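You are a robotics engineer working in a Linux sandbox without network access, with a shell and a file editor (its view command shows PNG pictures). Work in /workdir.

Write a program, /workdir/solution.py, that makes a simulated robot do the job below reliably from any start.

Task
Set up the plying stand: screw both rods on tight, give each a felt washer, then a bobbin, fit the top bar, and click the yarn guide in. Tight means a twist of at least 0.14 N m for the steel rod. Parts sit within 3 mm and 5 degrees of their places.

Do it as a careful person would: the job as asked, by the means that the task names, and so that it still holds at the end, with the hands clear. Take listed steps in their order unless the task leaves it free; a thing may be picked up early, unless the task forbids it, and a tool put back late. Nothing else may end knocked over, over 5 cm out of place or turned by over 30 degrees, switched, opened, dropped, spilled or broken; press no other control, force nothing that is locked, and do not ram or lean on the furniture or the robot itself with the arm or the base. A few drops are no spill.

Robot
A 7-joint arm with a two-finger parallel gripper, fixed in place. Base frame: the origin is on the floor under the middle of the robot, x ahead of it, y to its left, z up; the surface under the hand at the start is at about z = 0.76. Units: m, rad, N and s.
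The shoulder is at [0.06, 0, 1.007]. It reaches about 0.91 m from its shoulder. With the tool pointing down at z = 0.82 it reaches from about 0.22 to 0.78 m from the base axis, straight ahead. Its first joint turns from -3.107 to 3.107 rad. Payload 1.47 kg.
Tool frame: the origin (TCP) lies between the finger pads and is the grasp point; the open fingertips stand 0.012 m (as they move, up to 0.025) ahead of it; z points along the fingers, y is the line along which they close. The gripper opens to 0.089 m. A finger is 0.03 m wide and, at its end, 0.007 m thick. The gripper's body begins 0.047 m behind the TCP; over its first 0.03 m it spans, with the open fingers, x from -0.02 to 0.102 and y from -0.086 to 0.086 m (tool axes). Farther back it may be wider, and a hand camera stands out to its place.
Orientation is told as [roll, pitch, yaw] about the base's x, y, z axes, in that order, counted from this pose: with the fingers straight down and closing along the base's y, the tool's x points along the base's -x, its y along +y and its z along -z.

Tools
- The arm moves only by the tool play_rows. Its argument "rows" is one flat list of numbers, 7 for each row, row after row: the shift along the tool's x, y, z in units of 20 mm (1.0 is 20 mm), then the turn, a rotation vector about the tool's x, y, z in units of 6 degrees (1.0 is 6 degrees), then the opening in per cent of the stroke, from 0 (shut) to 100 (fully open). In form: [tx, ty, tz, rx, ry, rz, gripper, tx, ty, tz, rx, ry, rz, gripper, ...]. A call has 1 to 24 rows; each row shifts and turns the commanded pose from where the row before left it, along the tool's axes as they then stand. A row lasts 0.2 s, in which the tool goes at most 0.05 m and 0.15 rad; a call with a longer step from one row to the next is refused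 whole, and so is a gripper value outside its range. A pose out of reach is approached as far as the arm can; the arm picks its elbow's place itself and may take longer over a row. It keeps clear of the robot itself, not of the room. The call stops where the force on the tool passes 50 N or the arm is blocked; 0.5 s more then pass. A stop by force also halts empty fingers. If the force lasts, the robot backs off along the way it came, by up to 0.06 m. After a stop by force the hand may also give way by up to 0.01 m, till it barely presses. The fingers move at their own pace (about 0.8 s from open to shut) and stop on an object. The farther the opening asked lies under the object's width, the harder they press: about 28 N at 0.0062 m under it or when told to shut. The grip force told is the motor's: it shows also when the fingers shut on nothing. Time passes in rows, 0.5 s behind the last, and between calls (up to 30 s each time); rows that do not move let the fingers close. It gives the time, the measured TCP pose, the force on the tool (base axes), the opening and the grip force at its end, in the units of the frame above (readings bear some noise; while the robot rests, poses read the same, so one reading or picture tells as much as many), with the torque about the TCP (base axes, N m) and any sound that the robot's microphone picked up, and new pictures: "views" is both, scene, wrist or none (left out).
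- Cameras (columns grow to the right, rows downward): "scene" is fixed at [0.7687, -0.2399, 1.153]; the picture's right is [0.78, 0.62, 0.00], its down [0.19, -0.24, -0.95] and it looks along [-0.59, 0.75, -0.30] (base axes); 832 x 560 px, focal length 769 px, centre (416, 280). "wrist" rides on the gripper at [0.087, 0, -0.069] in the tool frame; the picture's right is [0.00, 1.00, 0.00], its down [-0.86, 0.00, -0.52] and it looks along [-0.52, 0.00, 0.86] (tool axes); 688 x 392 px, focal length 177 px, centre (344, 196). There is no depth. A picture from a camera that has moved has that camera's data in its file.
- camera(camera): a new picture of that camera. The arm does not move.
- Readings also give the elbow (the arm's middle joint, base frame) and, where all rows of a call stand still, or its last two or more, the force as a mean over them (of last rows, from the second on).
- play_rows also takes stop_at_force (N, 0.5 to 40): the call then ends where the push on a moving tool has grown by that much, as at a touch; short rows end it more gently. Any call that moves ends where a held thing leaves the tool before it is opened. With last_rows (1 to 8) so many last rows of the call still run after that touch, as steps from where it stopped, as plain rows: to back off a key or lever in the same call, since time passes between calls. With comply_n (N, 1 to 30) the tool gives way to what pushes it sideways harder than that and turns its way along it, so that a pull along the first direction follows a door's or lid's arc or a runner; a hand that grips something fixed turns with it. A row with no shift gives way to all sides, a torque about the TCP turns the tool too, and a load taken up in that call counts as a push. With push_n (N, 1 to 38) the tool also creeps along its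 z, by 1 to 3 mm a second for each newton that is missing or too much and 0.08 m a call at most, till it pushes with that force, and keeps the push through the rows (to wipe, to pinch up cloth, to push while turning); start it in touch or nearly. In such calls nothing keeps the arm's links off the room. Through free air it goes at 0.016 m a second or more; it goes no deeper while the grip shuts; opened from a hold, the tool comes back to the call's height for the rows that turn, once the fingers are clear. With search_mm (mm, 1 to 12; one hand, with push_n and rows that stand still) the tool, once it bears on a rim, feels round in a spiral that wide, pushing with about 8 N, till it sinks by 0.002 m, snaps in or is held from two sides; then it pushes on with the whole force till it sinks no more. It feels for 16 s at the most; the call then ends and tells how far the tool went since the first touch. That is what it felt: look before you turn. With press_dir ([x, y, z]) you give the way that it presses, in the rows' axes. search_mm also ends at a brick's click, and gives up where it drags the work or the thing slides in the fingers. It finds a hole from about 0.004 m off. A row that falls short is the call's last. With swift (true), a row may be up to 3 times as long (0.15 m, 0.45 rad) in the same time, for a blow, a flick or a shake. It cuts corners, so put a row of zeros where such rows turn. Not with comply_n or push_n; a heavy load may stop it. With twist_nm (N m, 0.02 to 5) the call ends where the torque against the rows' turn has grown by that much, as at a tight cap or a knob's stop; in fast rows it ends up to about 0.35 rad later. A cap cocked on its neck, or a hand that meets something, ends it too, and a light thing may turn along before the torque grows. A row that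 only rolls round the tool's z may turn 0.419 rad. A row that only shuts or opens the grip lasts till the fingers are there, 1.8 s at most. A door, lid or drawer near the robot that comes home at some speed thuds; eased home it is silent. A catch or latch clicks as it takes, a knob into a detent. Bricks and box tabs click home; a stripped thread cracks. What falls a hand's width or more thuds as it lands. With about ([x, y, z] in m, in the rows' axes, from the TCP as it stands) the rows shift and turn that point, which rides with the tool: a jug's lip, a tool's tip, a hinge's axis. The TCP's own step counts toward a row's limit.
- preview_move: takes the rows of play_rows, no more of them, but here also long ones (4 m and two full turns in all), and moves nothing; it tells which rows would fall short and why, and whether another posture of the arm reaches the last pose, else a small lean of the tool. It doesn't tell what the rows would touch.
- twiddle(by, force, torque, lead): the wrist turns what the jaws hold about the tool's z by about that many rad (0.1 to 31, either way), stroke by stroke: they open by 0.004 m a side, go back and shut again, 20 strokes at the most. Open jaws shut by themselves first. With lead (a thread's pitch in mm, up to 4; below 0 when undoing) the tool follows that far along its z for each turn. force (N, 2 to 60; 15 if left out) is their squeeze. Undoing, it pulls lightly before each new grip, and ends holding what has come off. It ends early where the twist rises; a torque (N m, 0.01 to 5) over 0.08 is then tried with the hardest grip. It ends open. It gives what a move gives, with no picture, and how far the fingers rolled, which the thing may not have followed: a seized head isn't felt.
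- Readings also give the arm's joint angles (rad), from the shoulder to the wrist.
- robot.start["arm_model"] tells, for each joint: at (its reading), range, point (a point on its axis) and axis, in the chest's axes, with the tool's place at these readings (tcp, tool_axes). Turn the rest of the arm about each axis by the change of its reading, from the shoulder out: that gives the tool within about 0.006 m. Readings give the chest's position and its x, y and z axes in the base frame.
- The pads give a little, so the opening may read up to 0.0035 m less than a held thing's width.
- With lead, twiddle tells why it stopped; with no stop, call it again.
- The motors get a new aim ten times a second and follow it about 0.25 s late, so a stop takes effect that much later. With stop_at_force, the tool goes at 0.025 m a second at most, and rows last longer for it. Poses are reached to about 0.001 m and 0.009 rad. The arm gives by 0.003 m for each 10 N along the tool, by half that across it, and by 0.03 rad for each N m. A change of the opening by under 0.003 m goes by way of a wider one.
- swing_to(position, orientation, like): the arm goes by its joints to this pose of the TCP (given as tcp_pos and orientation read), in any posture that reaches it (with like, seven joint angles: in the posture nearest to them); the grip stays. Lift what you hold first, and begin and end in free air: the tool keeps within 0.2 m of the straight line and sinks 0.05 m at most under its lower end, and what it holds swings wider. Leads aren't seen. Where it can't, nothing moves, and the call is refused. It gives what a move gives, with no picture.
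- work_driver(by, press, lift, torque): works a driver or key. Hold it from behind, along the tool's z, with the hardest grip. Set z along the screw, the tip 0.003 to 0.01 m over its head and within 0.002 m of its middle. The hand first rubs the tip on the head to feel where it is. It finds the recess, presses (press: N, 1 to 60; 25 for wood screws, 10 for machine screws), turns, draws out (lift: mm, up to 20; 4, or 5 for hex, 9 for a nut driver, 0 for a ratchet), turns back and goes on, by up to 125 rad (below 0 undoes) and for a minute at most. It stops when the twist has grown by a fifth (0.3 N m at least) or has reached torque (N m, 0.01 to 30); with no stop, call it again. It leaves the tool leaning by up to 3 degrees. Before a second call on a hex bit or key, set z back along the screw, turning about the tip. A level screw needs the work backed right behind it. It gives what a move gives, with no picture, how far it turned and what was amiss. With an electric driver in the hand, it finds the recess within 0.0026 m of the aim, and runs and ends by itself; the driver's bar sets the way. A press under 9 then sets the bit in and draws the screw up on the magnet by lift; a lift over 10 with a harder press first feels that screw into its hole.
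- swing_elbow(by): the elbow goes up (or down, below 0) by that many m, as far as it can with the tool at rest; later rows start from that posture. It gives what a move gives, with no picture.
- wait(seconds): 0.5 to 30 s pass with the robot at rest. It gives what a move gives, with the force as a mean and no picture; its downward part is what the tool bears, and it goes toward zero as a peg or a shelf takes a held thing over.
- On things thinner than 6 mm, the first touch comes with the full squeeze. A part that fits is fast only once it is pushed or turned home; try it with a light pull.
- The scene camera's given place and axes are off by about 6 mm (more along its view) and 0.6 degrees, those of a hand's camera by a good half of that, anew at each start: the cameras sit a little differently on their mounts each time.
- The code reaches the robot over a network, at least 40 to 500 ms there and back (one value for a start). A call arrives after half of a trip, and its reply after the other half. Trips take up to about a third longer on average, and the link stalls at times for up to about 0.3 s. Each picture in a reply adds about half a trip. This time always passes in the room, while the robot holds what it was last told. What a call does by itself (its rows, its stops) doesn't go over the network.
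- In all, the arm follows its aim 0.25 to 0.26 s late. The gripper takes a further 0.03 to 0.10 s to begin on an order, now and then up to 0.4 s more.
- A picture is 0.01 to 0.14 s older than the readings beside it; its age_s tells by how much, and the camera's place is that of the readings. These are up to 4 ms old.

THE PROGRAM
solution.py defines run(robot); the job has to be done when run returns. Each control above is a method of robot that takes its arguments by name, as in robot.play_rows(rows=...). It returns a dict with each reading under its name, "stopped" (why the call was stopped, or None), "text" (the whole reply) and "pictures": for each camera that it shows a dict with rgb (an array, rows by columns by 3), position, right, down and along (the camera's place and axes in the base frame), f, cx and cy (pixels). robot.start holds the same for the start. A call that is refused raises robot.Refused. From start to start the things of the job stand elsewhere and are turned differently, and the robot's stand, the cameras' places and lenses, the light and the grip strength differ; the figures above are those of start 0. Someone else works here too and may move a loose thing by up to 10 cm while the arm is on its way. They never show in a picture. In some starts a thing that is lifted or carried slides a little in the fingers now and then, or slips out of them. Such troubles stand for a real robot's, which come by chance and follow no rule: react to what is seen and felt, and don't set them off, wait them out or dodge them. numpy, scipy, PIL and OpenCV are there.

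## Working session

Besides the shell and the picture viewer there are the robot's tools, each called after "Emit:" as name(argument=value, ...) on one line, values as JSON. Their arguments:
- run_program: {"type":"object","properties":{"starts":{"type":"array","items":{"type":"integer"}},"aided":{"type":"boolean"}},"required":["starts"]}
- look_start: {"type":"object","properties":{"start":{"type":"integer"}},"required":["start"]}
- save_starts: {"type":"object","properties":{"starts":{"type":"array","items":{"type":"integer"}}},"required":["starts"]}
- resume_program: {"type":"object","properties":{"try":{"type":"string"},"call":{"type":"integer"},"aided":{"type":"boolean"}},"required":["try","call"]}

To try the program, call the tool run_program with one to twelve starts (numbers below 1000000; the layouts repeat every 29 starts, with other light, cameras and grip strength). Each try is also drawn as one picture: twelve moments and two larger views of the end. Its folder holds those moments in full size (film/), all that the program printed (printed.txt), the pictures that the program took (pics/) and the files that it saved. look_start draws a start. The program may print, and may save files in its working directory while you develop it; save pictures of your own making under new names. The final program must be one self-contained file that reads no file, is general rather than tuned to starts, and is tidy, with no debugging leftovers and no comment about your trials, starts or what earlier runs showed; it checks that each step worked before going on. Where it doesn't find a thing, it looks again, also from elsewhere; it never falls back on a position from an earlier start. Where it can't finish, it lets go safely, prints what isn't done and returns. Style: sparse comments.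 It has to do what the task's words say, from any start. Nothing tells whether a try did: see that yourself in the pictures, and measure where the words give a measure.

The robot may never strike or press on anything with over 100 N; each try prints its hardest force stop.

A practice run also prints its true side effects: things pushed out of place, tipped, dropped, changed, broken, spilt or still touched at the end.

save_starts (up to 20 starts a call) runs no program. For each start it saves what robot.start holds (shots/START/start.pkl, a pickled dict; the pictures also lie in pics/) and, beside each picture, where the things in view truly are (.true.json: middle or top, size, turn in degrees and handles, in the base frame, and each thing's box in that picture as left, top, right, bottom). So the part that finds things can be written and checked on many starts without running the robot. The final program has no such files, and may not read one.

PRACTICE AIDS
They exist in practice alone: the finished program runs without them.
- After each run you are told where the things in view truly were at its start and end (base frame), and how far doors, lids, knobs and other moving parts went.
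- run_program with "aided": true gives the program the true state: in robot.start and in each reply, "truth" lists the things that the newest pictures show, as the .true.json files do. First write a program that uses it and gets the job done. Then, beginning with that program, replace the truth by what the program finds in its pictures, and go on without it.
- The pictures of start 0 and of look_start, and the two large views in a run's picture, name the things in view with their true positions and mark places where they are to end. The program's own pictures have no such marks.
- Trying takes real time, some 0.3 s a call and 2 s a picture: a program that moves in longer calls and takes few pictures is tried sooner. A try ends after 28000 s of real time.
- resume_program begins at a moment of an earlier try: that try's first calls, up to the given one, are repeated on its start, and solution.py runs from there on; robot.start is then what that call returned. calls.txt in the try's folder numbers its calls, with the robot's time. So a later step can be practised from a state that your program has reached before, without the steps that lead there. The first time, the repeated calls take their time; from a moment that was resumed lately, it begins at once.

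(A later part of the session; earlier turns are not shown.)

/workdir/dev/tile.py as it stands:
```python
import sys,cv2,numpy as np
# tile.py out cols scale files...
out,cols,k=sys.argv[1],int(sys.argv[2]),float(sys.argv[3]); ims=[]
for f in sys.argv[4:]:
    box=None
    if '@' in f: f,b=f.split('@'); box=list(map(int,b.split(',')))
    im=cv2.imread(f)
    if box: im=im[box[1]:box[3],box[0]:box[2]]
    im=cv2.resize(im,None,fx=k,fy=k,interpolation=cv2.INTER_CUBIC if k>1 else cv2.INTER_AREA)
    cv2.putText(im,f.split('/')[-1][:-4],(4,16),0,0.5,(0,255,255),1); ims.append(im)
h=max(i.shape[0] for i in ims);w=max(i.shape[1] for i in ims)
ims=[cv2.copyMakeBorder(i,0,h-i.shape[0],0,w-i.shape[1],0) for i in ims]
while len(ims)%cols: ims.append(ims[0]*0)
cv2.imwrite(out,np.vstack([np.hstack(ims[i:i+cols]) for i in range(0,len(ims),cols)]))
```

View /workdir/v/a.png

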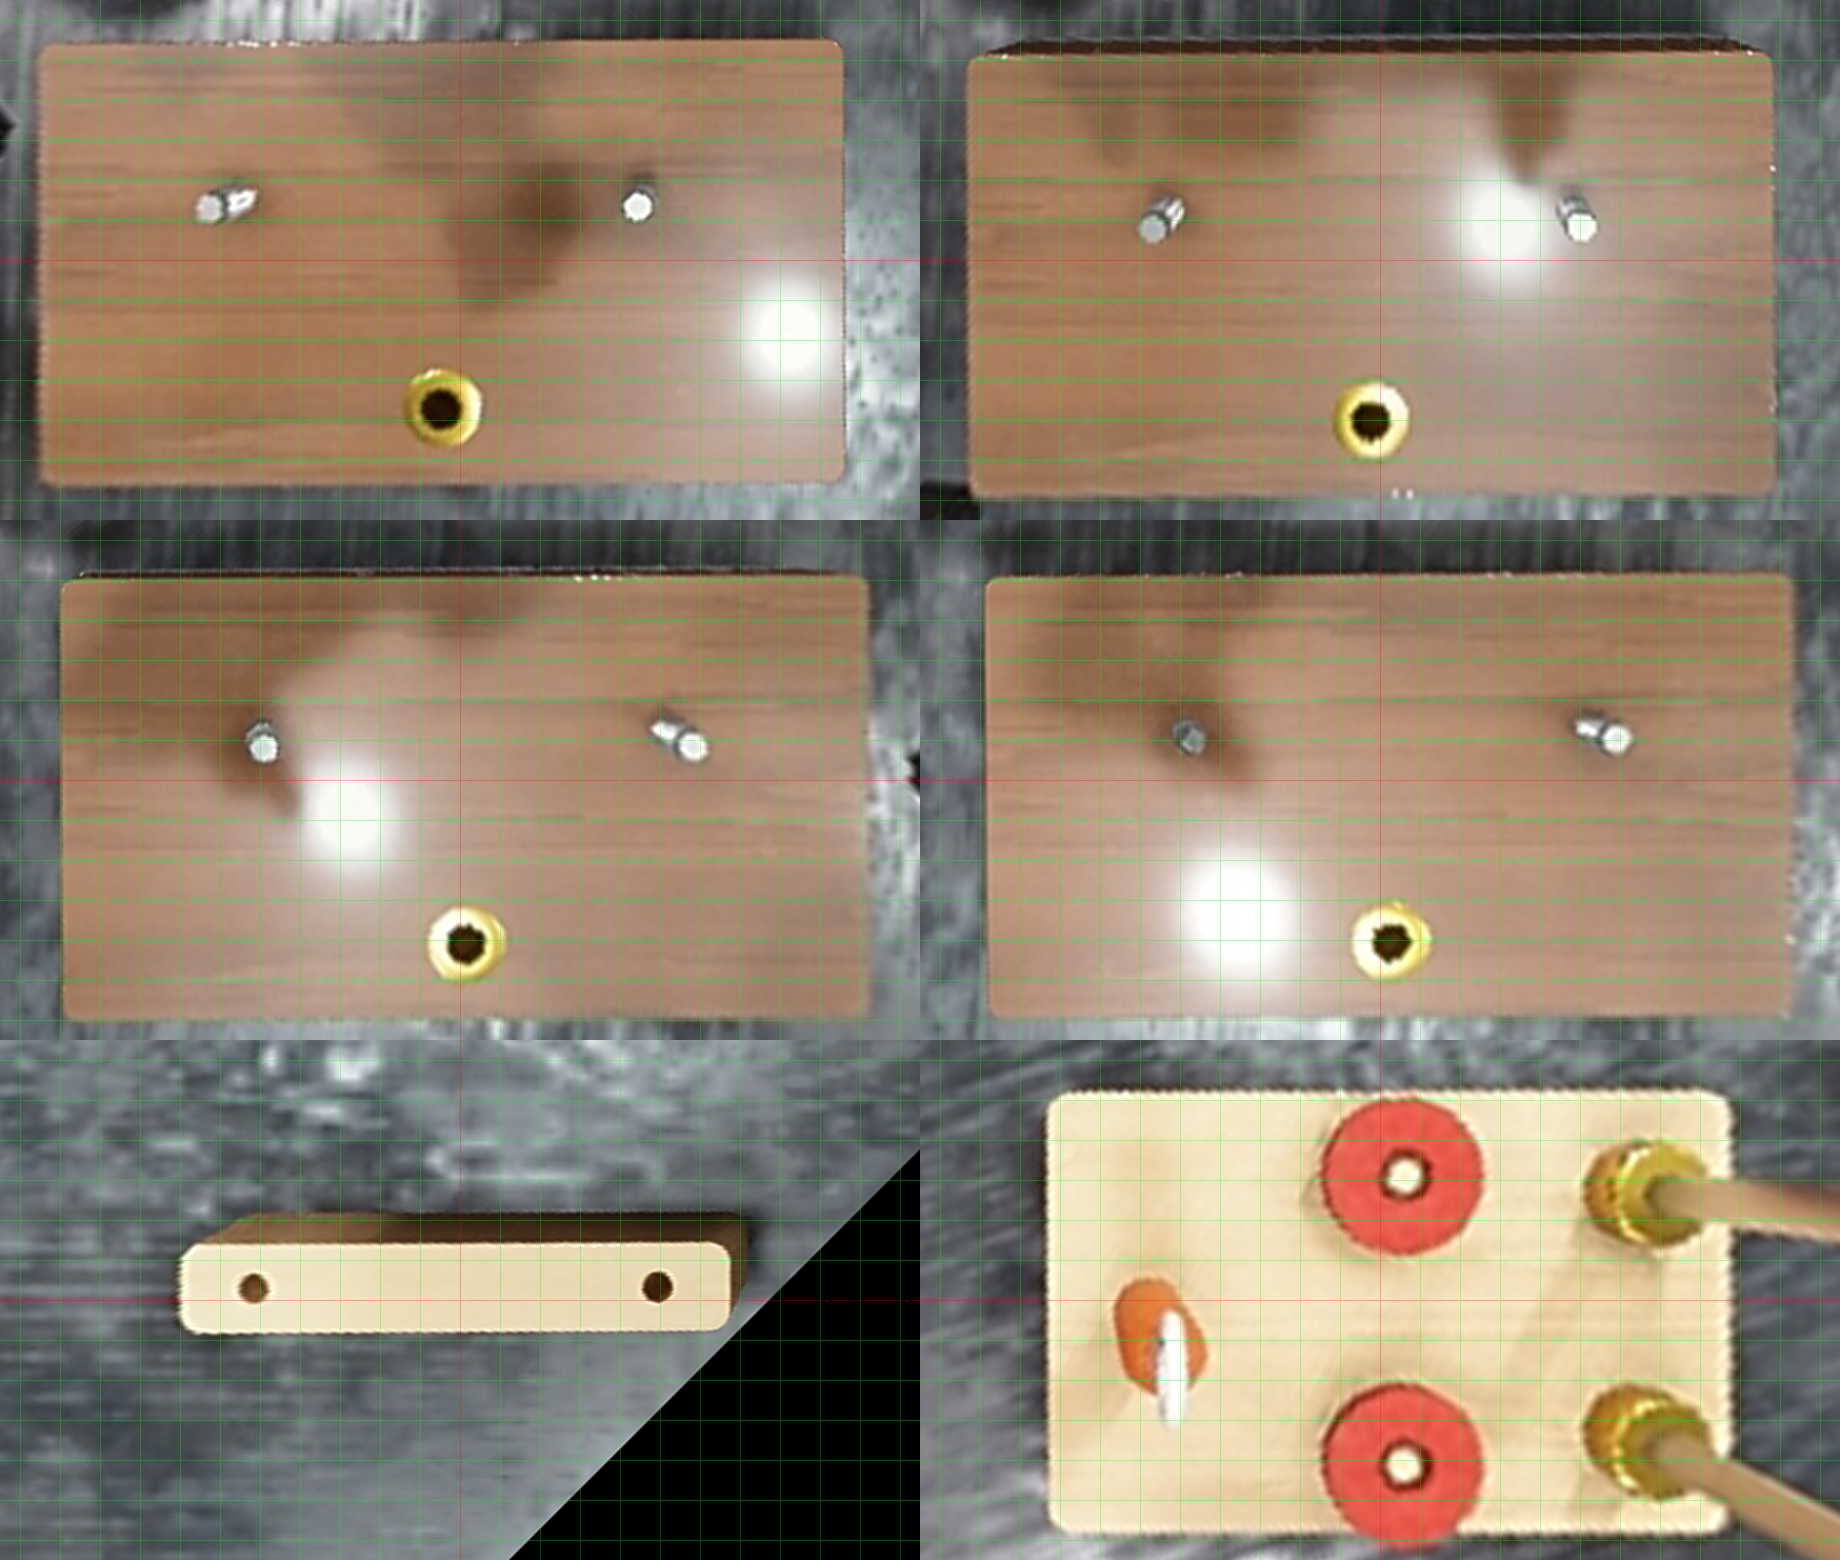

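```bash
cd /workdir; cat > dev/truth.py <<'E'
import json,numpy as np
def things(s):
    T={}
    for c in ('scene','wrist'):
        for t in json.load(open(f'/workdir/shots/{s}/pics/000_{c}.true.json'))['things']:
            T.setdefault((t['name'],tuple(t['centre'])),t)
    return list(T.values())
def get(T,n): return [t for t in T if t['name']==n]
if __name__=='__main__':
  for s in range(29):
    T=things(s); r=lambda p: round(float(np.hypot(p[0]-.06,p[1])),3)
    b=get(T,'plying stand base')[0]; a=np.radians(b['yaw']); R=np.array([[np.cos(a),-np.sin(a)],[np.sin(a),np.cos(a)]])
    pts=[b['centre'][:2]+R@v for v in ([.05,.012],[-.05,.012],[0,-.04])]
    rad=np.degrees(np.arctan2(b['centre'][1],b['centre'][0]-.06))
    print(s,'studs',[r(p) for p in pts[:2]],'sock',r(pts[2]),'dir',int((b['yaw']-90-rad+180)%360-180),'rods',[r(t['centre']) for t in get(T,'steel rod')],'wash',[r(t['centre']) for t in get(T,'felt washer')],'bob',[r(t['centre']) for t in get(T,'plying bobbin')],'bar',r(get(T,'top bar')[0]['centre']))
E
python3 dev/truth.py; python3 - <<'E'
import pickle
for s in (0,1,5): 
    m=pickle.load(open(f'/workdir/shots/{s}/start.pkl','rb'))['arm_model']; print(m)
E
```

```text
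0 studs [0.495, 0.477] sock 0.535 dir -9 rods [0.652, 0.645] wash [0.594, 0.585] bob [0.394, 0.729] bar 0.627
1 studs [0.422, 0.404] sock 0.462 dir -10 rods [0.572, 0.588] wash [0.512, 0.533] bob [0.584, 0.509] bar 0.649
2 studs [0.526, 0.525] sock 0.471 dir -179 rods [0.564, 0.57] wash [0.504, 0.512] bob [0.722, 0.673] bar 0.59
3 studs [0.725, 0.625] sock 0.683 dir -82 rods [0.673, 0.688] wash [0.614, 0.632] bob [0.601, 0.573] bar 0.821
4 studs [0.437, 0.511] sock 0.509 dir 46 rods [0.637, 0.662] wash [0.58, 0.611] bob [0.509, 0.673] bar 0.614
5 studs [0.584, 0.55] sock 0.614 dir -19 rods [0.555, 0.567] wash [0.495, 0.51] bob [0.702, 0.621] bar 0.461
6 studs [0.669, 0.654] sock 0.711 dir -8 rods [0.706, 0.735] wash [0.651, 0.686] bob [0.525, 0.698] bar 0.565
7 studs [0.456, 0.472] sock 0.513 dir 8 rods [0.577, 0.608] wash [0.523, 0.562] bob [0.452, 0.621] bar 0.647
8 studs [0.486, 0.494] sock 0.436 dir 175 rods [0.553, 0.551] wash [0.493, 0.491] bob [0.374, 0.633] bar 0.55
9 studs [0.614, 0.525] sock 0.547 dir -116 rods [0.548, 0.565] wash [0.489, 0.511] bob [0.419, 0.382] bar 0.55
10 studs [0.577, 0.673] sock 0.613 dir 104 rods [0.722, 0.729] wash [0.663, 0.671] bob [0.629, 0.587] bar 0.701
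11 studs [0.696, 0.692] sock 0.64 dir -177 rods [0.746, 0.768] wash [0.688, 0.715] bob [0.6, 0.702] bar 0.512
12 studs [0.644, 0.545] sock 0.591 dir -94 rods [0.665, 0.68] wash [0.605, 0.624] bob [0.605, 0.674] bar 0.574
13 studs [0.669, 0.57] sock 0.616 dir -94 rods [0.695, 0.68] wash [0.64, 0.62] bob [0.623, 0.648] bar 0.806
14 studs [0.523, 0.425] sock 0.487 dir -76 rods [0.565, 0.601] wash [0.514, 0.559] bob [0.427, 0.577] bar 0.463
15 studs [0.651, 0.659] sock 0.601 dir 175 rods [0.642, 0.642] wash [0.583, 0.583] bob [0.619, 0.684] bar 0.738
16 studs [0.543, 0.627] sock 0.558 dir 121 rods [0.668, 0.683] wash [0.608, 0.627] bob [0.591, 0.613] bar 0.421
17 studs [0.55, 0.453] sock 0.492 dir -101 rods [0.663, 0.699] wash [0.612, 0.656] bob [0.501, 0.643] bar 0.703
18 studs [0.587, 0.677] sock 0.611 dir 114 rods [0.658, 0.668] wash [0.598, 0.611] bob [0.596, 0.765] bar 0.74
19 studs [0.655, 0.595] sock 0.666 dir -36 rods [0.607, 0.619] wash [0.548, 0.563] bob [0.436, 0.463] bar 0.69
20 studs [0.576, 0.619] sock 0.55 dir 153 rods [0.588, 0.613] wash [0.531, 0.562] bob [0.432, 0.656] bar 0.521
21 studs [0.632, 0.724] sock 0.659 dir 112 rods [0.743, 0.766] wash [0.685, 0.713] bob [0.536, 0.648] bar 0.603
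22 studs [0.507, 0.606] sock 0.564 dir 82 rods [0.569, 0.565] wash [0.51, 0.505] bob [0.623, 0.387] bar 0.615
23 studs [0.568, 0.489] sock 0.561 dir -51 rods [0.643, 0.677] wash [0.59, 0.632] bob [0.584, 0.604] bar 0.517
24 studs [0.439, 0.519] sock 0.511 dir 51 rods [0.646, 0.649] wash [0.586, 0.589] bob [0.664, 0.641] bar 0.621
25 studs [0.606, 0.508] sock 0.551 dir -98 rods [0.652, 0.666] wash [0.593, 0.609] bob [0.727, 0.589] bar 0.763
26 studs [0.691, 0.687] sock 0.739 dir -2 rods [0.593, 0.614] wash [0.535, 0.559] bob [0.53, 0.637] bar 0.637
27 studs [0.703, 0.615] sock 0.635 dir -117 rods [0.669, 0.682] wash [0.61, 0.626] bob [0.644, 0.659] bar 0.564
28 studs [0.506, 0.605] sock 0.552 dir 95 rods [0.638, 0.652] wash [0.578, 0.595] bob [0.624, 0.697] bar 0.636
{'at': [1.29137, -0.27367, -0.01257, 2.15601, -0.00367, 1.25943, -1.86174], 'range': [[-3.05433, 3.05433], [-2.02458, 2.05949], [-3.05433, 3.05433], [-0.05236, 3.15905], [-3.05433, 3.05433], [-1.65806, 3.10669], [-3.05433, 3.05433]], 'point': [[0.06, 0.0, 0.0], [0.06, 0.0, 0.0], [0.0381, -0.0761, 0.2821], [0.0527, -0.0277, 0.2963], [0.1532, 0.3073, 0.2651], [0.1532, 0.3073, 0.2651], [0.175, 0.3801, 0.1681]], 'axis': [[0.0, 0.0, 1.0], [-0.9612, 0.2759, 0.0], [-0.0746, -0.2599, 0.9628], [-0.9578, 0.2876, 0.0034], [0.2727, 0.912, -0.3064], [-0.9581, 0.2865, 0.0], [0.0, 0.0, -1.0]], 'slides': [False, False, False, False, False, False, False], 'tcp': [0.175, 0.3801, 0.0183], 'tool_axes': [[-1.0, -0.0004, 0.0], [-0.0004, 1.0, 0.0], [0.0, 0.0, -1.0]]}
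{'at': [1.61199, -0.57037, -1.01473, 2.07467, -0.48258, 1.41337, -2.3822], 'range': [[-3.05433, 3.05433], [-2.02458, 2.05949], [-3.05433, 3.05433], [-0.05236, 3.15905], [-3.05433, 3.05433], [-1.65806, 3.10669], [-3.05433, 3.05433]], 'point': [[0.06, 0.0, 0.0], [0.06, 0.0, 0.0], [0.0665, -0.1581, 0.2466], [0.1101, -0.1329, 0.2616], [0.388, 0.0813, 0.2757], [0.388, 0.0813, 0.2757], [0.4431, 0.1336, 0.1787]], 'axis': [[0.0, 0.0, 1.0], [-0.9992, -0.0412, 0.0], [0.0222, -0.5394, 0.8417], [-0.5569, 0.6925, 0.4585], [0.7164, 0.6799, -0.1568], [-0.6884, 0.7254, 0.0002], [-0.0001, 0.0002, -1.0]], 'slides': [False, False, False, False, False, False, False], 'tcp': [0.4431, 0.1336, 0.0289], 'tool_axes': [[-1.0, 0.0002, 0.0001], [0.0002, 1.0, 0.0002], [-0.0001, 0.0002, -1.0]]}
{'at': [1.61164, -0.14783, 0.00663, 1.97711, 0.00105, 1.31231, -1.52367], 'range': [[-3.05433, 3.05433], [-2.02458, 2.05949], [-3.05433, 3.05433], [-0.05236, 3.15905], [-3.05433, 3.05433], [-1.65806, 3.10669], [-3.05433, 3.05433]], 'point': [[0.06, 0.0, 0.0], [0.06, 0.0, 0.0], [0.0618, -0.0431, 0.2898], [0.0593, 0.0087, 0.2975], [0.0427, 0.3593, 0.2849], [0.0427, 0.3593, 0.2849], [0.0391, 0.4352, 0.188]], 'axis': [[0.0, 0.0, 1.0], [-0.9992, -0.0409, 0.0], [0.006, -0.1472, 0.9891], [-0.9989, -0.0474, -0.001], [-0.0456, 0.9657, -0.2555], [-0.9989, -0.0472, 0.0], [0.0, 0.0001, -1.0]], 'slides': [False, False, False, False, False, False, False], 'tcp': [0.0391, 0.4352, 0.0382], 'tool_axes': [[-1.0, 0.0, 0.0], [0.0, 1.0, 0.0001], [0.0, 0.0001, -1.0]]}
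```

```bash
cd /workdir; cat > dev/m1.py <<'E'
import numpy as np, pickle, time
from scipy.spatial.transform import Rotation as Rot
R0 = np.diag([-1.0, 1.0, -1.0]); UP = np.array([0, 0, 1.0]); D = np.radians
def rot_of(o): return Rot.from_euler('xyz', o).as_matrix() @ R0
def rpy_of(R): return Rot.from_matrix(R @ R0).as_euler('xyz')
def tool(az, tilt=0.0):
    x = np.array([np.cos(az), np.sin(az), 0.0]); z = np.array([0, 0, -1.0])
    x, z = x*np.cos(tilt) + z*np.sin(tilt), z*np.cos(tilt) - x*np.sin(tilt)
    return np.column_stack([x, np.cross(z, x), z])
def thing(T, n): return [t for t in T if t['name'] == n]
def radial(p): return np.arctan2(p[1], p[0]-0.06)
class Arm:
    def __init__(s, robot):
        s.r = robot; s.log = []; s.take(robot.start); s.g = 100.0 if s.d['gripper_force'] < 3 else 0.0; s.cp, s.cR = s.p, s.R
    def take(s, d, tag=None):
        s.d = d; s.p = np.array(d['tcp_pos'], float); s.R = rot_of(d['orientation']); s.log.append(d)
        if tag:
            known = ('time', 'tcp_pos', 'orientation', 'ft_', 'finger_gap', 'gripper_force', 'joint', 'elbow', 'chest')
            print(len(s.log)-1, tag, 't', d['time'], d['tcp_pos'], d['orientation'], 'F', d['ft_force'], d['ft_torque'], 'gap', d['finger_gap'], d['gripper_force'], 'q7', d['joint angles'][6], d['stopped'], [l for l in d['text'].split('\n') if not l.startswith(known)])
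        return d
    def play(s, way, tag, views='none', **kw):
        rows = []; p, R = s.cp, s.cR
        for q, S in way:
            rows.append([*(R.T @ (q-p)/0.02), *(Rot.from_matrix(R.T @ S).as_rotvec()/D(6)), s.g]); p, R = q, S
        for i in range(0, len(rows), 24):
            d = s.take(s.r.play_rows(rows=[float(v) for r in rows[i:i+24] for v in r], views=views if i+24 >= len(rows) else 'none', **kw), tag)
            if d['stopped']: break
        s.cp, s.cR = (s.p, s.R) if d['stopped'] or set(kw) & {'push_n', 'comply_n'} else (p, R)
        return d
    def go(s, p, R=None, step=0.045, tag='go', n=1, **kw):
        p = np.asarray(p, float); R = s.cR if R is None else R
        rv = Rot.from_matrix(s.cR.T @ R).as_rotvec()
        n = max(n, int(np.ceil(max(np.linalg.norm(p-s.cp)/step, np.linalg.norm(rv)/0.14))))
        return s.play([(s.cp+(p-s.cp)*i/n, s.cR @ Rot.from_rotvec(rv*i/n).as_matrix()) for i in range(1, n+1)], tag, **kw)
    def travel(s, p, az, tilt=0.0, **kw):
        w = lambda a: (a+np.pi) % (2*np.pi)-np.pi
        y = s.cR[:, 1]; a0 = np.arctan2(y[1], y[0])+np.pi/2; t0 = np.arcsin(-s.cR[2, 0])
        a0 = radial(s.cp)+w(a0-radial(s.cp)); a1 = radial(p)+w(az-radial(p)); p = np.asarray(p, float)
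        n = int(np.ceil(max(np.linalg.norm(p-s.cp)/0.04, np.hypot(a1-a0, tilt-t0)/0.135, 1)))
        return s.play([(s.cp+(p-s.cp)*i/n, tool(a0+(a1-a0)*i/n, t0+(tilt-t0)*i/n)) for i in range(1, n+1)], 'travel', **kw)
    def fine(s, p, R, tol=0.0007):
        for i in range(4):
            e = p-s.p; r = Rot.from_matrix(R @ s.R.T).as_rotvec()
            if np.linalg.norm(e[:2]) < tol and np.linalg.norm(r) < 0.006: break
            s.go(s.cp+e*0.8, Rot.from_rotvec(r*0.8).as_matrix() @ s.cR, tag='fine')
    def grip(s, g, views='none'):
        s.g = float(g)
        return s.take(s.r.play_rows(rows=[0]*6+[s.g], views=views), 'grip')
    def call(s, name, **kw):
        d = s.take(getattr(s.r, name)(**kw), name); s.cp, s.cR = s.p, s.R; return d
    def snap(s, cam='wrist'):
        d = s.r.camera(camera=cam); d['tcp_pos'] = s.d['tcp_pos']; d['orientation'] = s.d['orientation']; s.log.append(d); return d
    def save(s): pickle.dump(s.log, open('log.pkl', 'wb'))
    def tr(s, *names):
        for t in s.log[-1]['truth']:
            if t['name'].split()[-1] in names: print('      ', t['name'], t['centre'], t['yaw'], t['tilt'], t['foot_top_z'])
def on(t, x, y, z):
    a = D(t['yaw']); return np.array([t['centre'][0]+x*np.cos(a)-y*np.sin(a), t['centre'][1]+x*np.sin(a)+y*np.cos(a), z])
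E
cat > dev/e3.py <<'E'
def run(robot):
    a = Arm(robot); T = robot.start['truth']
    try:
        base = thing(T, 'plying stand base')[0]
        for k, rod in enumerate(thing(T, 'steel rod')):
            stud = on(base, (0.05, -0.05)[k], 0.012, 0)
            c = np.r_[rod['centre'][:2], 0]; az = D(rod['yaw']+90)+np.pi/2
            a.g = 35
            a.travel(c+UP*0.99, az); a.fine(c+UP*0.99, tool(az)); a.snap()
            a.go(a.cp-UP*0.075); a.fine(c+UP*0.915, tool(az))
            a.grip(0, 'both'); a.tr('rod')
            a.go(a.cp+UP*0.03, step=0.01); a.call('wait', seconds=1)
            a.go(c+UP*1.06, views='both'); a.tr('rod')
            az = radial(stud)+2.6
            a.travel(stud+UP*1.06, az)
            a.go(stud+UP*0.942); a.fine(stud+UP*0.942, tool(az)); a.snap(); a.snap('scene'); a.tr('rod')
            a.go(a.cp-UP*0.025, step=0.002, stop_at_force=3, views='both'); a.tr('rod')
            a.go(a.cp, n=3, push_n=8, search_mm=4, views='both', tag='search'); a.tr('rod')
            if k == 0:
                for i in range(4):
                    a.call('twiddle', by=6.28, force=25, torque=0.2, lead=1.25); a.snap('scene'); a.tr('rod', 'base')
            else:
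                for i in range(4):
                    a.take(robot.play_rows(rows=[0, 0, 0, 0, 0, 2.0, 0]*6, push_n=5, twist_nm=0.1, views='scene'), 'roll'); a.tr('rod')
                for i in range(2):
                    a.call('twiddle', by=12, force=25, torque=0.2, lead=1.25); a.snap('scene'); a.tr('rod', 'base')
            a.grip(35)
            a.go(stud+UP*1.0, views='both')
    finally:
        a.save()
E
cat dev/m1.py dev/e3.py > solution.py
cat > dev/last.sh <<'E'
#!/bin/bash
cd /workdir/runs; R=$(ls -d * | sort -n | tail -${1:-1} | head -1); echo /workdir/runs/$R
E
chmod +x dev/last.sh
```

```text
(no output)
```

Emit:
run_program(starts=[0], aided=true)

```text
start 0: the program ran to its end; ended at 310 s after 65 calls; force stops 0; side effects: none; picture: runs/006_start0/film.png
truly, at the start (base frame, m): plying stand base middle [0.309, 0.428, 0.779], turned 140.0 degrees; felt washer middle [0.522, 0.374, 0.789], turned -62.0 degrees; plying bobbin middle [0.373, 0.239, 0.81], turned -178.0 degrees; felt washer middle [0.554, 0.313, 0.789], turned -62.0 degrees; plying bobbin middle [0.486, 0.592, 0.81], turned -112.0 degrees; top bar middle [0.225, 0.605, 0.767], turned -135.0 degrees; steel rod middle [0.577, 0.398, 0.856], turned -62.0 degrees; steel rod middle [0.605, 0.345, 0.856], turned -62.0 degrees; yarn guide middle [0.485, 0.315, 0.81], turned -62.0 degrees; parts board middle [0.538, 0.343, 0.775], turned -62.0 degrees
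truly, at the end (base frame, m): plying stand base middle [0.309, 0.428, 0.779], turned 140.0 degrees; felt washer middle [0.522, 0.374, 0.789], turned -62.0 degrees; plying bobbin middle [0.373, 0.239, 0.81], turned -178.0 degrees; felt washer middle [0.554, 0.313, 0.789], turned -62.0 degrees; plying bobbin middle [0.486, 0.592, 0.81], turned -112.0 degrees; top bar middle [0.225, 0.605, 0.767], turned -135.0 degrees; steel rod middle [0.26, 0.448, 0.87], turned 37.0 degrees; steel rod middle [0.337, 0.384, 0.869], turned 164.0 degrees; yarn guide middle [0.485, 0.315, 0.81], turned -62.0 degrees; parts board middle [0.538, 0.343, 0.775], turned -62.0 degrees; ball winder core middle [0.473, 0.714, 0.807], turned -45.0 degrees; ball winder crank middle [0.728, 0.347, 0.823], turned to 0.0 degrees (shut 0.0, open 360.0); ball winder core middle [0.572, 0.7, 0.807], turned -45.0 degrees
truly, parts that move: ball winder crank turns from 0 (shut) to 360 (open) degrees: 0 at the start, 0 to 0 on the way, 0 at the end; ball winder chuck turns from 0 (shut) to 360 (open) degrees: 0 at the start, 0 to 0 on the way, 0 at the end; ball winder guide arm turns from 0 (shut) to 75 (open) degrees: 0 at the start, 0 to 0 on the way, 0 at the end
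 0 [0.798, 0.954]
55 search t 201.9 [0.3391, 0.3886, 0.9342] [0.005, -0.007, 0.41] F [-0.1, 0.0, 4.6] [-0.07, -0.04, -0.02] gap 0.0099 27.7 q7 -2.564 None ['mean force: [0.21, -0.22, 6.53]', 'the tool went since the first touch: [-0.0001, 0.0002, -0.0011]']
       steel rod [0.26, 0.447, 0.87] 37.0 0 [0.792, 0.948]
       steel rod [0.338, 0.388, 0.876] 28.0 1 [0.798, 0.954]
56 roll t 204.2 [0.339, 0.387, 0.934] [0.001, 0.001, -0.857] F [-0.1, -1.1, 2.2] [-0.11, 0.0, 0.0] gap 0.0099 27.6 q7 -1.302 None []
       steel rod [0.26, 0.447, 0.87] 37.0 0 [0.792, 0.948]
       steel rod [0.339, 0.387, 0.876] -45.0 1 [0.798, 0.954]
57 roll t 206.4 [0.3377, 0.3846, 0.932] [0.0, -0.009, -2.114] F [-3.4, -6.8, 3.5] [-0.08, 0.1, 0.02] gap 0.0099 27.6 q7 -0.049 None []
       steel rod [0.26, 0.448, 0.87] 37.0 0 [0.792, 0.948]
       steel rod [0.337, 0.384, 0.875] -116.0 0 [0.797, 0.953]
58 roll t 208.6 [0.3382, 0.3842, 0.9318] [0.007, -0.007, 2.911] F [-2.9, -7.8, 3.3] [-0.05, 0.12, 0.03] gap 0.0099 28.0 q7 1.203 None []
       steel rod [0.26, 0.448, 0.87] 37.0 0 [0.792, 0.948]
       steel rod [0.337, 0.384, 0.875] 172.0 0 [0.796, 0.953]
59 roll t 210.8 [0.338, 0.3842, 0.9318] [0.007, 0.009, 1.661] F [-1.8, -7.6, 2.6] [-0.08, 0.06, 0.04] gap 0.0099 28.1 q7 2.452 None []
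       steel rod [0.261, 0.448, 0.87] 37.0 0 [0.792, 0.948]
       steel rod [0.338, 0.384, 0.874] 100.0 0 [0.796, 0.953]
60 twiddle t 258.4 [0.3371, 0.3838, 0.93] [-0.002, 0.016, 2.227] F [0.0, -0.8, 0.4] [0.01, -0.01, 0.02] gap 0.016 0.1 q7 1.901 None ['mean force: [-0.13, -0.13, -0.04]', 'fingers rolled: 12.008', 'strokes: 5']
       plying stand base [0.309, 0.428, 0.779] 140.0 0 [0.76, 0.798]
       steel rod [0.26, 0.448, 0.87] 37.0 0 [0.792, 0.948]
       steel rod [0.337, 0.384, 0.872] 133.0 0 [0.794, 0.95]
62 twiddle t 306.3 [0.3366, 0.3842, 0.927] [0.009, 0.009, 2.791] F [-0.6, 0.3, 0.0] [0.0, -0.02, 0.02] gap 0.016 0.1 q7 1.335 None ['mean force: [-0.14, -0.06, 0.19]', 'fingers rolled: 12.008', 'strokes: 5']
       plying stand base [0.309, 0.428, 0.779] 140.0 0 [0.76, 0.798]
       steel rod [0.26, 0.448, 0.87] 37.0 0 [0.792, 0.948]
       steel rod [0.337, 0.384, 0.869] 164.0 0 [0.791, 0.947]
64 grip t 308.0 [0.3365, 0.3842, 0.927] [0.009, 0.009, 2.791] F [-0.6, 0.6, 0.8] [0.01, -0.03, 0.05] gap 0.0312 0.0 q7 1.335 None ['mean force: [-0.16, -0.11, -0.23]']
65 go t 309.2 [0.3384, 0.387, 1.0005] [0.009, 0.009, 2.789] F [0.4, 0.5, -0.7] [-0.02, 0.03, 0.01] gap 0.0312 0.0 q7 1.311 None []
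```

```bash
cd /workdir; R=$(dev/last.sh); echo $R; cat $R/printed.txt | cut -c1-420; ls $R/pics | grep png | tr '\n' ' '
```

```text
/workdir/runs/006_start0
1 travel t 2.9 [0.5777, 0.4006, 0.9907] [0.002, 0.003, -1.079] F [-0.4, 0.6, 0.3] [-0.04, 0.0, 0.02] gap 0.0309 0.1 q7 -1.494 None []
2 fine t 3.9 [0.5768, 0.3972, 0.9902] [-0.005, 0.0, -1.088] F [0.9, -0.8, -0.2] [0.0, -0.01, 0.0] gap 0.0309 0.1 q7 -1.489 None []
3 fine t 4.9 [0.5768, 0.397, 0.9893] [0.005, -0.007, -1.079] F [1.0, -0.1, 0.1] [0.02, 0.0, -0.02] gap 0.0309 0.1 q7 -1.494 None []
4 fine t 5.9 [0.5763, 0.3974, 0.9906] [0.003, 0.002, -1.078] F [-0.2, -0.5, 0.2] [0.02, -0.02, 0.0] gap 0.0309 0.1 q7 -1.497 None []
5 fine t 6.9 [0.5772, 0.3983, 0.9894] [-0.005, 0.0, -1.087] F [0.9, -0.9, -0.3] [0.03, 0.01, -0.02] gap 0.0309 0.0 q7 -1.487 None []
7 go t 8.7 [0.5781, 0.3976, 0.9157] [-0.005, 0.0, -1.087] F [-0.6, -0.2, 0.8] [0.06, -0.01, 0.0] gap 0.0309 0.1 q7 -1.497 None []
8 fine t 9.8 [0.5768, 0.3981, 0.9149] [0.002, 0.002, -1.082] F [0.0, -0.2, 0.0] [0.02, 0.0, 0.02] gap 0.0309 0.2 q7 -1.501 None []
9 grip t 11.2 [0.5768, 0.3988, 0.9142] [0.0, 0.002, -1.082] F [-1.1, -0.8, 0.3] [0.02, -0.03, -0.01] gap 0.0097 27.6 q7 -1.501 None ['mean force: [0.12, 0.08, -0.04]']
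       steel rod [0.577, 0.398, 0.856] -62.0 0 [0.778, 0.934]
       steel rod [0.605, 0.345, 0.856] -62.0 0 [0.778, 0.934]
10 go t 13.2 [0.5763, 0.3981, 0.9437] [0.0, 0.002, -1.082] F [0.1, 0.0, -1.2] [0.03, 0.04, 0.01] gap 0.0097 28.1 q7 -1.494 None []
11 wait t 15.0 [0.5763, 0.3981, 0.9435] [0.0, 0.002, -1.082] F [-0.3, 0.2, -1.1] [0.01, -0.02, -0.01] gap 0.0097 28.3 q7 -1.492 None ['mean force: [0.13, -0.04, -1.49]']
12 go t 16.6 [0.5774, 0.3969, 1.0591] [0.002, 0.004, -1.082] F [-0.1, 0.7, -2.1] [-0.05, -0.03, 0.01] gap 0.0097 28.2 q7 -1.449 None []
       steel rod [0.578, 0.397, 0.998] -62.0 0 [0.919, 1.076]
       steel rod [0.605, 0.345, 0.856] -62.0 0 [0.778, 0.934]
13 travel t 20.4 [0.2629, 0.4505, 1.0594] [-0.003, 0.005, 0.604] F [-0.4, 0.6, -1.3] [0.01, -0.01, 0.0] gap 0.0097 27.7 q7 -2.59 None []
14 go t 21.9 [0.2618, 0.4525, 0.9433] [-0.001, 0.005, 0.602] F [0.1, -0.6, -0.6] [0.02, 0.02, 0.0] gap 0.0097 27.8 q7 -2.576 None []
15 fine t 22.9 [0.264, 0.4501, 0.9428] [-0.002, -0.005, 0.611] F [-1.6, -0.7, -0.9] [-0.01, 0.01, 0.05] gap 0.0097 27.3 q7 -2.588 None []
16 fine t 24.0 [0.2632, 0.4514, 0.9427] [-0.002, -0.005, 0.611] F [-0.1, -0.7, -1.5] [0.02, 0.03, 0.02] gap 0.0097 27.9 q7 -2.585 None []
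17 fine t 25.0 [0.2637, 0.4502, 0.9412] [-0.002, 0.004, 0.602] F [0.7, 0.3, -1.1] [-0.04, 0.0, 0.0] gap 0.0097 28.1 q7 -2.581 None []
18 fine t 26.0 [0.2629, 0.4508, 0.9419] [0.007, 0.005, 0.602] F [-0.1, 0.0, -1.1] [0.02, -0.04, -0.01] gap 0.0097 28.4 q7 -2.588 None []
       steel rod [0.263, 0.451, 0.88] 35.0 1 [0.802, 0.959]
       steel rod [0.605, 0.345, 0.856] -62.0 0 [0.778, 0.934]
21 go t 28.6 [0.2632, 0.4507, 0.9374] [0.007, 0.004, 0.602] F [-0.3, -0.4, -0.1] [0.0, -0.06, 0.02] gap 0.0097 27.6 q7 -2.587 stopped in row 4: the force on the tool changed by as much as was asked; the commanded pose now lies on the row's line, as far along as the tool got ["stopped in row 4: the force on the tool changed by as much as was asked; the commanded pose now lies on the row's line, as far along as the too
       steel rod [0.263, 0.451, 0.876] 35.0 1 [0.798, 0.954]
       steel rod [0.605, 0.345, 0.856] -62.0 0 [0.778, 0.934]
22 search t 46.3 [0.2594, 0.4464, 0.9353] [0.007, -0.012, 0.604] F [2.2, 7.4, 5.1] [0.07, -0.13, 0.05] gap 0.0099 27.7 q7 -2.58 None ['mean force: [0.22, 0.09, 6.39]', 'the tool went since the first touch: [-0.0039, -0.0048, -0.0022]']
       steel rod [0.26, 0.447, 0.875] 36.0 0 [0.797, 0.953]
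       steel rod [0.605, 0.345, 0.856] -62.0 0 [0.778, 0.934]
23 twiddle t 65.4 [0.2605, 0.4464, 0.9338] [-0.005, -0.018, -2.527] F [0.2, 0.4, 0.5] [-0.02, -0.04, 0.0] gap 0.0159 0.1 q7 0.543 None ['mean force: [-0.33, 0.23, -0.04]', 'fingers rolled: 6.283', 'strokes: 3']
       plying stand base [0.309, 0.428, 0.779] 140.0 0 [0.76, 0.798]
       steel rod [0.26, 0.447, 0.873] 38.0 0 [0.795, 0.951]
       steel rod [0.605, 0.345, 0.856] -62.0 0 [0.778, 0.934]
25 twiddle t 93.8 [0.2606, 0.4481, 0.9322] [0.002, -0.019, -2.534] F [0.3, 0.1, -0.7] [-0.02, 0.01, -0.01] gap 0.0159 0.1 q7 0.571 None ['mean force: [-0.03, 0.24, -0.09]', 'fingers rolled: 6.283', 'strokes: 4']
       plying stand base [0.309, 0.428, 0.779] 140.0 0 [0.76, 0.798]
       steel rod [0.26, 0.447, 0.872] 38.0 0 [0.794, 0.95]
       steel rod [0.605, 0.345, 0.856] -62.0 0 [0.778, 0.934]
27 twiddle t 122.3 [0.2598, 0.4476, 0.9312] [0.003, -0.023, -2.529] F [0.2, 0.4, 0.5] [-0.01, -0.04, -0.01] gap 0.0159 0.2 q7 0.574 None ['mean force: [-0.06, -0.16, 0.19]', 'fingers rolled: 6.283', 'strokes: 4']
       plying stand base [0.309, 0.428, 0.779] 140.0 0 [0.76, 0.798]
       steel rod [0.26, 0.447, 0.871] 38.0 0 [0.793, 0.949]
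       steel rod [0.605, 0.345, 0.856] -62.0 0 [0.778, 0.934]
29 twiddle t 150.6 [0.2604, 0.448, 0.9308] [0.016, -0.028, -2.534] F [-0.5, 0.6, 0.8] [0.02, 0.01, -0.01] gap 0.0159 0.0 q7 0.597 None ['mean force: [0.14, -0.11, -0.24]', 'fingers rolled: 6.283', 'strokes: 4']
       plying stand base [0.309, 0.428, 0.779] 140.0 0 [0.76, 0.798]
       steel rod [0.26, 0.447, 0.87] 37.0 0 [0.792, 0.948]
       steel rod [0.605, 0.345, 0.856] -62.0 0 [0.778, 0.934]
31 grip t 152.4 [0.2604, 0.4479, 0.9308] [0.016, -0.028, -2.534] F [-0.6, -0.1, -1.0] [-0.01, 0.0, 0.0] gap 0.0311 0.2 q7 0.597 None ['mean force: [-0.13, 0.09, -0.08]']
32 go t 153.6 [0.2634, 0.4483, 0.9981] [0.016, -0.026, -2.536] F [-0.2, 0.8, 0.8] [0.01, 0.06, -0.01] gap 0.0311 0.0 q7 0.571 None []
33 travel t 157.0 [0.6048, 0.3445, 0.9893] [0.004, 0.006, -1.08] F [-0.1, 0.2, 0.4] [-0.02, 0.01, 0.03] gap 0.0311 0.1 q7 -1.386 None []
34 fine t 158.1 [0.6051, 0.3444, 0.9885] [0.004, 0.006, -1.08] F [-0.1, 0.4, -0.1] [-0.01, -0.01, 0.0] gap 0.0311 0.0 q7 -1.386 None []
35 fine t 159.1 [0.6055, 0.3459, 0.9894] [-0.003, -0.005, -1.081] F [1.2, 1.1, 0.4] [-0.02, 0.0, 0.0] gap 0.0311 0.1 q7 -1.382 None []
36 fine t 160.2 [0.6046, 0.3453, 0.9909] [-0.003, -0.005, -1.081] F [0.6, 0.3, -0.9] [-0.02, -0.02, -0.01] gap 0.0311 0.0 q7 -1.382 None []
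38 go t 162.1 [0.6034, 0.3465, 0.9143] [-0.002, -0.005, -1.088] F [0.1, 0.0, -0.8] [0.02, 0.02, -0.03] gap 0.0311 0.0 q7 -1.353 None []
39 fine t 163.1 [0.6059, 0.345, 0.9151] [0.0, 0.005, -1.079] F [0.1, 0.0, -0.3] [0.01, -0.02, -0.01] gap 0.0311 0.1 q7 -1.37 None []
40 fine t 164.1 [0.6059, 0.3451, 0.9162] [-0.001, 0.003, -1.079] F [0.0, 0.4, -0.7] [0.0, 0.02, 0.0] gap 0.0311 0.0 q7 -1.37 None []
41 fine t 165.1 [0.6049, 0.3444, 0.9152] [0.0, -0.005, -1.087] F [0.0, 0.3, 0.5] [0.0, -0.02, -0.01] gap 0.0311 0.0 q7 -1.356 None []
42 fine t 166.1 [0.6051, 0.3442, 0.9151] [0.0, 0.002, -1.08] F [1.0, -1.0, -0.7] [0.0, 0.0, -0.03] gap 0.0311 0.0 q7 -1.367 None []
43 grip t 167.6 [0.6048, 0.3447, 0.9152] [0.0, 0.0, -1.08] F [-0.7, 0.5, -0.5] [0.03, -0.05, 0.0] gap 0.0094 28.2 q7 -1.365 None ['mean force: [0.02, 0.08, 0.01]']
       steel rod [0.26, 0.447, 0.87] 37.0 0 [0.792, 0.948]
       steel rod [0.605, 0.345, 0.856] -62.0 0 [0.778, 0.934]
44 go t 169.5 [0.6048, 0.3447, 0.9447] [0.0, 0.002, -1.08] F [0.8, 0.2, -1.4] [-0.01, -0.04, 0.02] gap 0.0094 27.7 q7 -1.374 None []
45 wait t 171.3 [0.6049, 0.3445, 0.9444] [0.0, 0.0, -1.08] F [0.7, 0.1, -1.9] [-0.02, 0.0, -0.01] gap 0.0094 27.9 q7 -1.374 None ['mean force: [-0.09, 0.22, -1.35]']
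46 go t 173.1 [0.6055, 0.3447, 1.0606] [-0.001, 0.0, -1.08] F [-0.5, -0.1, -2.2] [-0.02, -0.01, 0.01] gap 0.0094 27.7 q7 -1.412 None []
       steel rod [0.26, 0.447, 0.87] 37.0 0 [0.792, 0.948]
       steel rod [0.605, 0.345, 1.001] -62.0 0 [0.923, 1.079]
47 travel t 176.6 [0.3392, 0.3873, 1.06] [0.002, -0.002, 0.4] F [1.0, -0.1, -0.6] [-0.03, 0.0, 0.01] gap 0.0094 28.0 q7 -2.602 None []
48 go t 177.9 [0.3411, 0.3858, 0.9415] [0.004, -0.003, 0.4] F [0.6, 1.0, 0.0] [0.02, 0.0, -0.01] gap 0.0094 27.6 q7 -2.566 None []
49 fine t 179.0 [0.3396, 0.3854, 0.9416] [0.002, -0.002, 0.408] F [0.3, 0.1, -1.6] [0.02, 0.02, -0.01] gap 0.0094 27.8 q7 -2.573 None []
50 fine t 180.1 [0.3393, 0.3875, 0.9425] [-0.007, 0.004, 0.401] F [-0.4, 1.5, -1.5] [0.0, 0.0, 0.03] gap 0.0094 27.6 q7 -2.553 None []
51 fine t 181.1 [0.3394, 0.3865, 0.9416] [0.003, -0.002, 0.4] F [0.4, -1.4, -1.1] [0.03, 0.01, 0.03] gap 0.0094 28.2 q7 -2.566 None []
       steel rod [0.26, 0.447, 0.87] 37.0 0 [0.792, 0.948]
       steel rod [0.339, 0.387, 0.883] 23.0 0 [0.805, 0.961]
54 go t 184.2 [0.3391, 0.3878, 0.9352] [0.001, -0.001, 0.401] F [0.6, -0.3, 0.0] [0.01, -0.05, 0.0] gap 0.0094 27.9 q7 -2.555 stopped in row 7: the force on the tool changed by as much as was asked; the commanded pose now lies on the row's line, as far along as the tool got ["stopped in row 7: the force on the tool changed by as much as was asked; the commanded pose now lies on the row's line, as far along as the too
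       steel rod [0.26, 0.447, 0.87] 37.0 0 [0.792, 0.948]
       steel rod [0.339, 0.388, 0.876] 23.0 0 [0.798, 0.954]
55 search t 201.9 [0.3391, 0.3886, 0.9342] [0.005, -0.007, 0.41] F [-0.1, 0.0, 4.6] [-0.07, -0.04, -0.02] gap 0.0099 27.7 q7 -2.564 None ['mean force: [0.21, -0.22, 6.53]', 'the tool went since the first touch: [-0.0001, 0.0002, -0.0011]']
       steel rod [0.26, 0.447, 0.87] 37.0 0 [0.792, 0.948]
       steel rod [0.338, 0.388, 0.876] 28.0 1 [0.798, 0.954]
56 roll t 204.2 [0.339, 0.387, 0.934] [0.001, 0.001, -0.857] F [-0.1, -1.1, 2.2] [-0.11, 0.0, 0.0] gap 0.0099 27.6 q7 -1.302 None []
       steel rod [0.26, 0.447, 0.87] 37.0 0 [0.792, 0.948]
       steel rod [0.339, 0.387, 0.876] -45.0 1 [0.798, 0.954]
57 roll t 206.4 [0.3377, 0.3846, 0.932] [0.0, -0.009, -2.114] F [-3.4, -6.8, 3.5] [-0.08, 0.1, 0.02] gap 0.0099 27.6 q7 -0.049 None []
       steel rod [0.26, 0.448, 0.87] 37.0 0 [0.792, 0.948]
       steel rod [0.337, 0.384, 0.875] -116.0 0 [0.797, 0.953]
58 roll t 208.6 [0.3382, 0.3842, 0.9318] [0.007, -0.007, 2.911] F [-2.9, -7.8, 3.3] [-0.05, 0.12, 0.03] gap 0.0099 28.0 q7 1.203 None []
       steel rod [0.26, 0.448, 0.87] 37.0 0 [0.792, 0.948]
       steel rod [0.337, 0.384, 0.875] 172.0 0 [0.796, 0.953]
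59 roll t 210.8 [0.338, 0.3842, 0.9318] [0.007, 0.009, 1.661] F [-1.8, -7.6, 2.6] [-0.08, 0.06, 0.04] gap 0.0099 28.1 q7 2.452 None []
       steel rod [0.261, 0.448, 0.87] 37.0 0 [0.792, 0.948]
       steel rod [0.338, 0.384, 0.874] 100.0 0 [0.796, 0.953]
60 twiddle t 258.4 [0.3371, 0.3838, 0.93] [-0.002, 0.016, 2.227] F [0.0, -0.8, 0.4] [0.01, -0.01, 0.02] gap 0.016 0.1 q7 1.901 None ['mean force: [-0.13, -0.13, -0.04]', 'fingers rolled: 12.008', 'strokes: 5']
       plying stand base [0.309, 0.428, 0.779] 140.0 0 [0.76, 0.798]
       steel rod [0.26, 0.448, 0.87] 37.0 0 [0.792, 0.948]
       steel rod [0.337, 0.384, 0.872] 133.0 0 [0.794, 0.95]
62 twiddle t 306.3 [0.3366, 0.3842, 0.927] [0.009, 0.009, 2.791] F [-0.6, 0.3, 0.0] [0.0, -0.02, 0.02] gap 0.016 0.1 q7 1.335 None ['mean force: [-0.14, -0.06, 0.19]', 'fingers rolled: 12.008', 'strokes: 5']
       plying stand base [0.309, 0.428, 0.779] 140.0 0 [0.76, 0.798]
       steel rod [0.26, 0.448, 0.87] 37.0 0 [0.792, 0.948]
       steel rod [0.337, 0.384, 0.869] 164.0 0 [0.791, 0.947]
64 grip t 308.0 [0.3365, 0.3842, 0.927] [0.009, 0.009, 2.791] F [-0.6, 0.6, 0.8] [0.01, -0.03, 0.05] gap 0.0312 0.0 q7 1.335 None ['mean force: [-0.16, -0.11, -0.23]']
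65 go t 309.2 [0.3384, 0.387, 1.0005] [0.009, 0.009, 2.789] F [0.4, 0.5, -0.7] [-0.02, 0.03, 0.01] gap 0.0312 0.0 q7 1.311 None []
000_scene.png 000_wrist.png 007_wrist.png 010_scene.png 010_wrist.png 013_scene.png 013_wrist.png 021_wrist.png 022_scene.png 023_scene.png 023_wrist.png 024_scene.png 024_wrist.png 027_scene.png 030_scene.png 033_scene.png 036_scene.png 038_scene.png 038_wrist.png 043_wrist.png 050_scene.png 050_wrist.png 053_scene.png 053_wrist.png 059_wrist.png 060_scene.png 061_scene.png 061_wrist.png 062_scene.png 062_wrist.png 063_scene.png 064_scene.png 065_scene.png 066_scene.png 069_scene.png 072_scene.png 074_scene.png 074_wrist.png 
```

```bash
cd /workdir; P=$(dev/last.sh)/pics; ls -la --time-style=full-iso $P | awk '{print $7,$9}' | sed -n '4p;$p'; python3 dev/tile.py v/a.png 3 2.4 $P/007_wrist.png@215,60,475,340 $P/010_wrist.png@215,60,475,340 $P/013_wrist.png@215,60,475,340 $P/021_wrist.png@215,60,475,340 $P/024_wrist.png@215,60,475,340 $P/074_wrist.png@215,60,475,340
```

```text
00:00:00.000000000 000_scene.json
00:00:00.000000000 074_wrist.png
```

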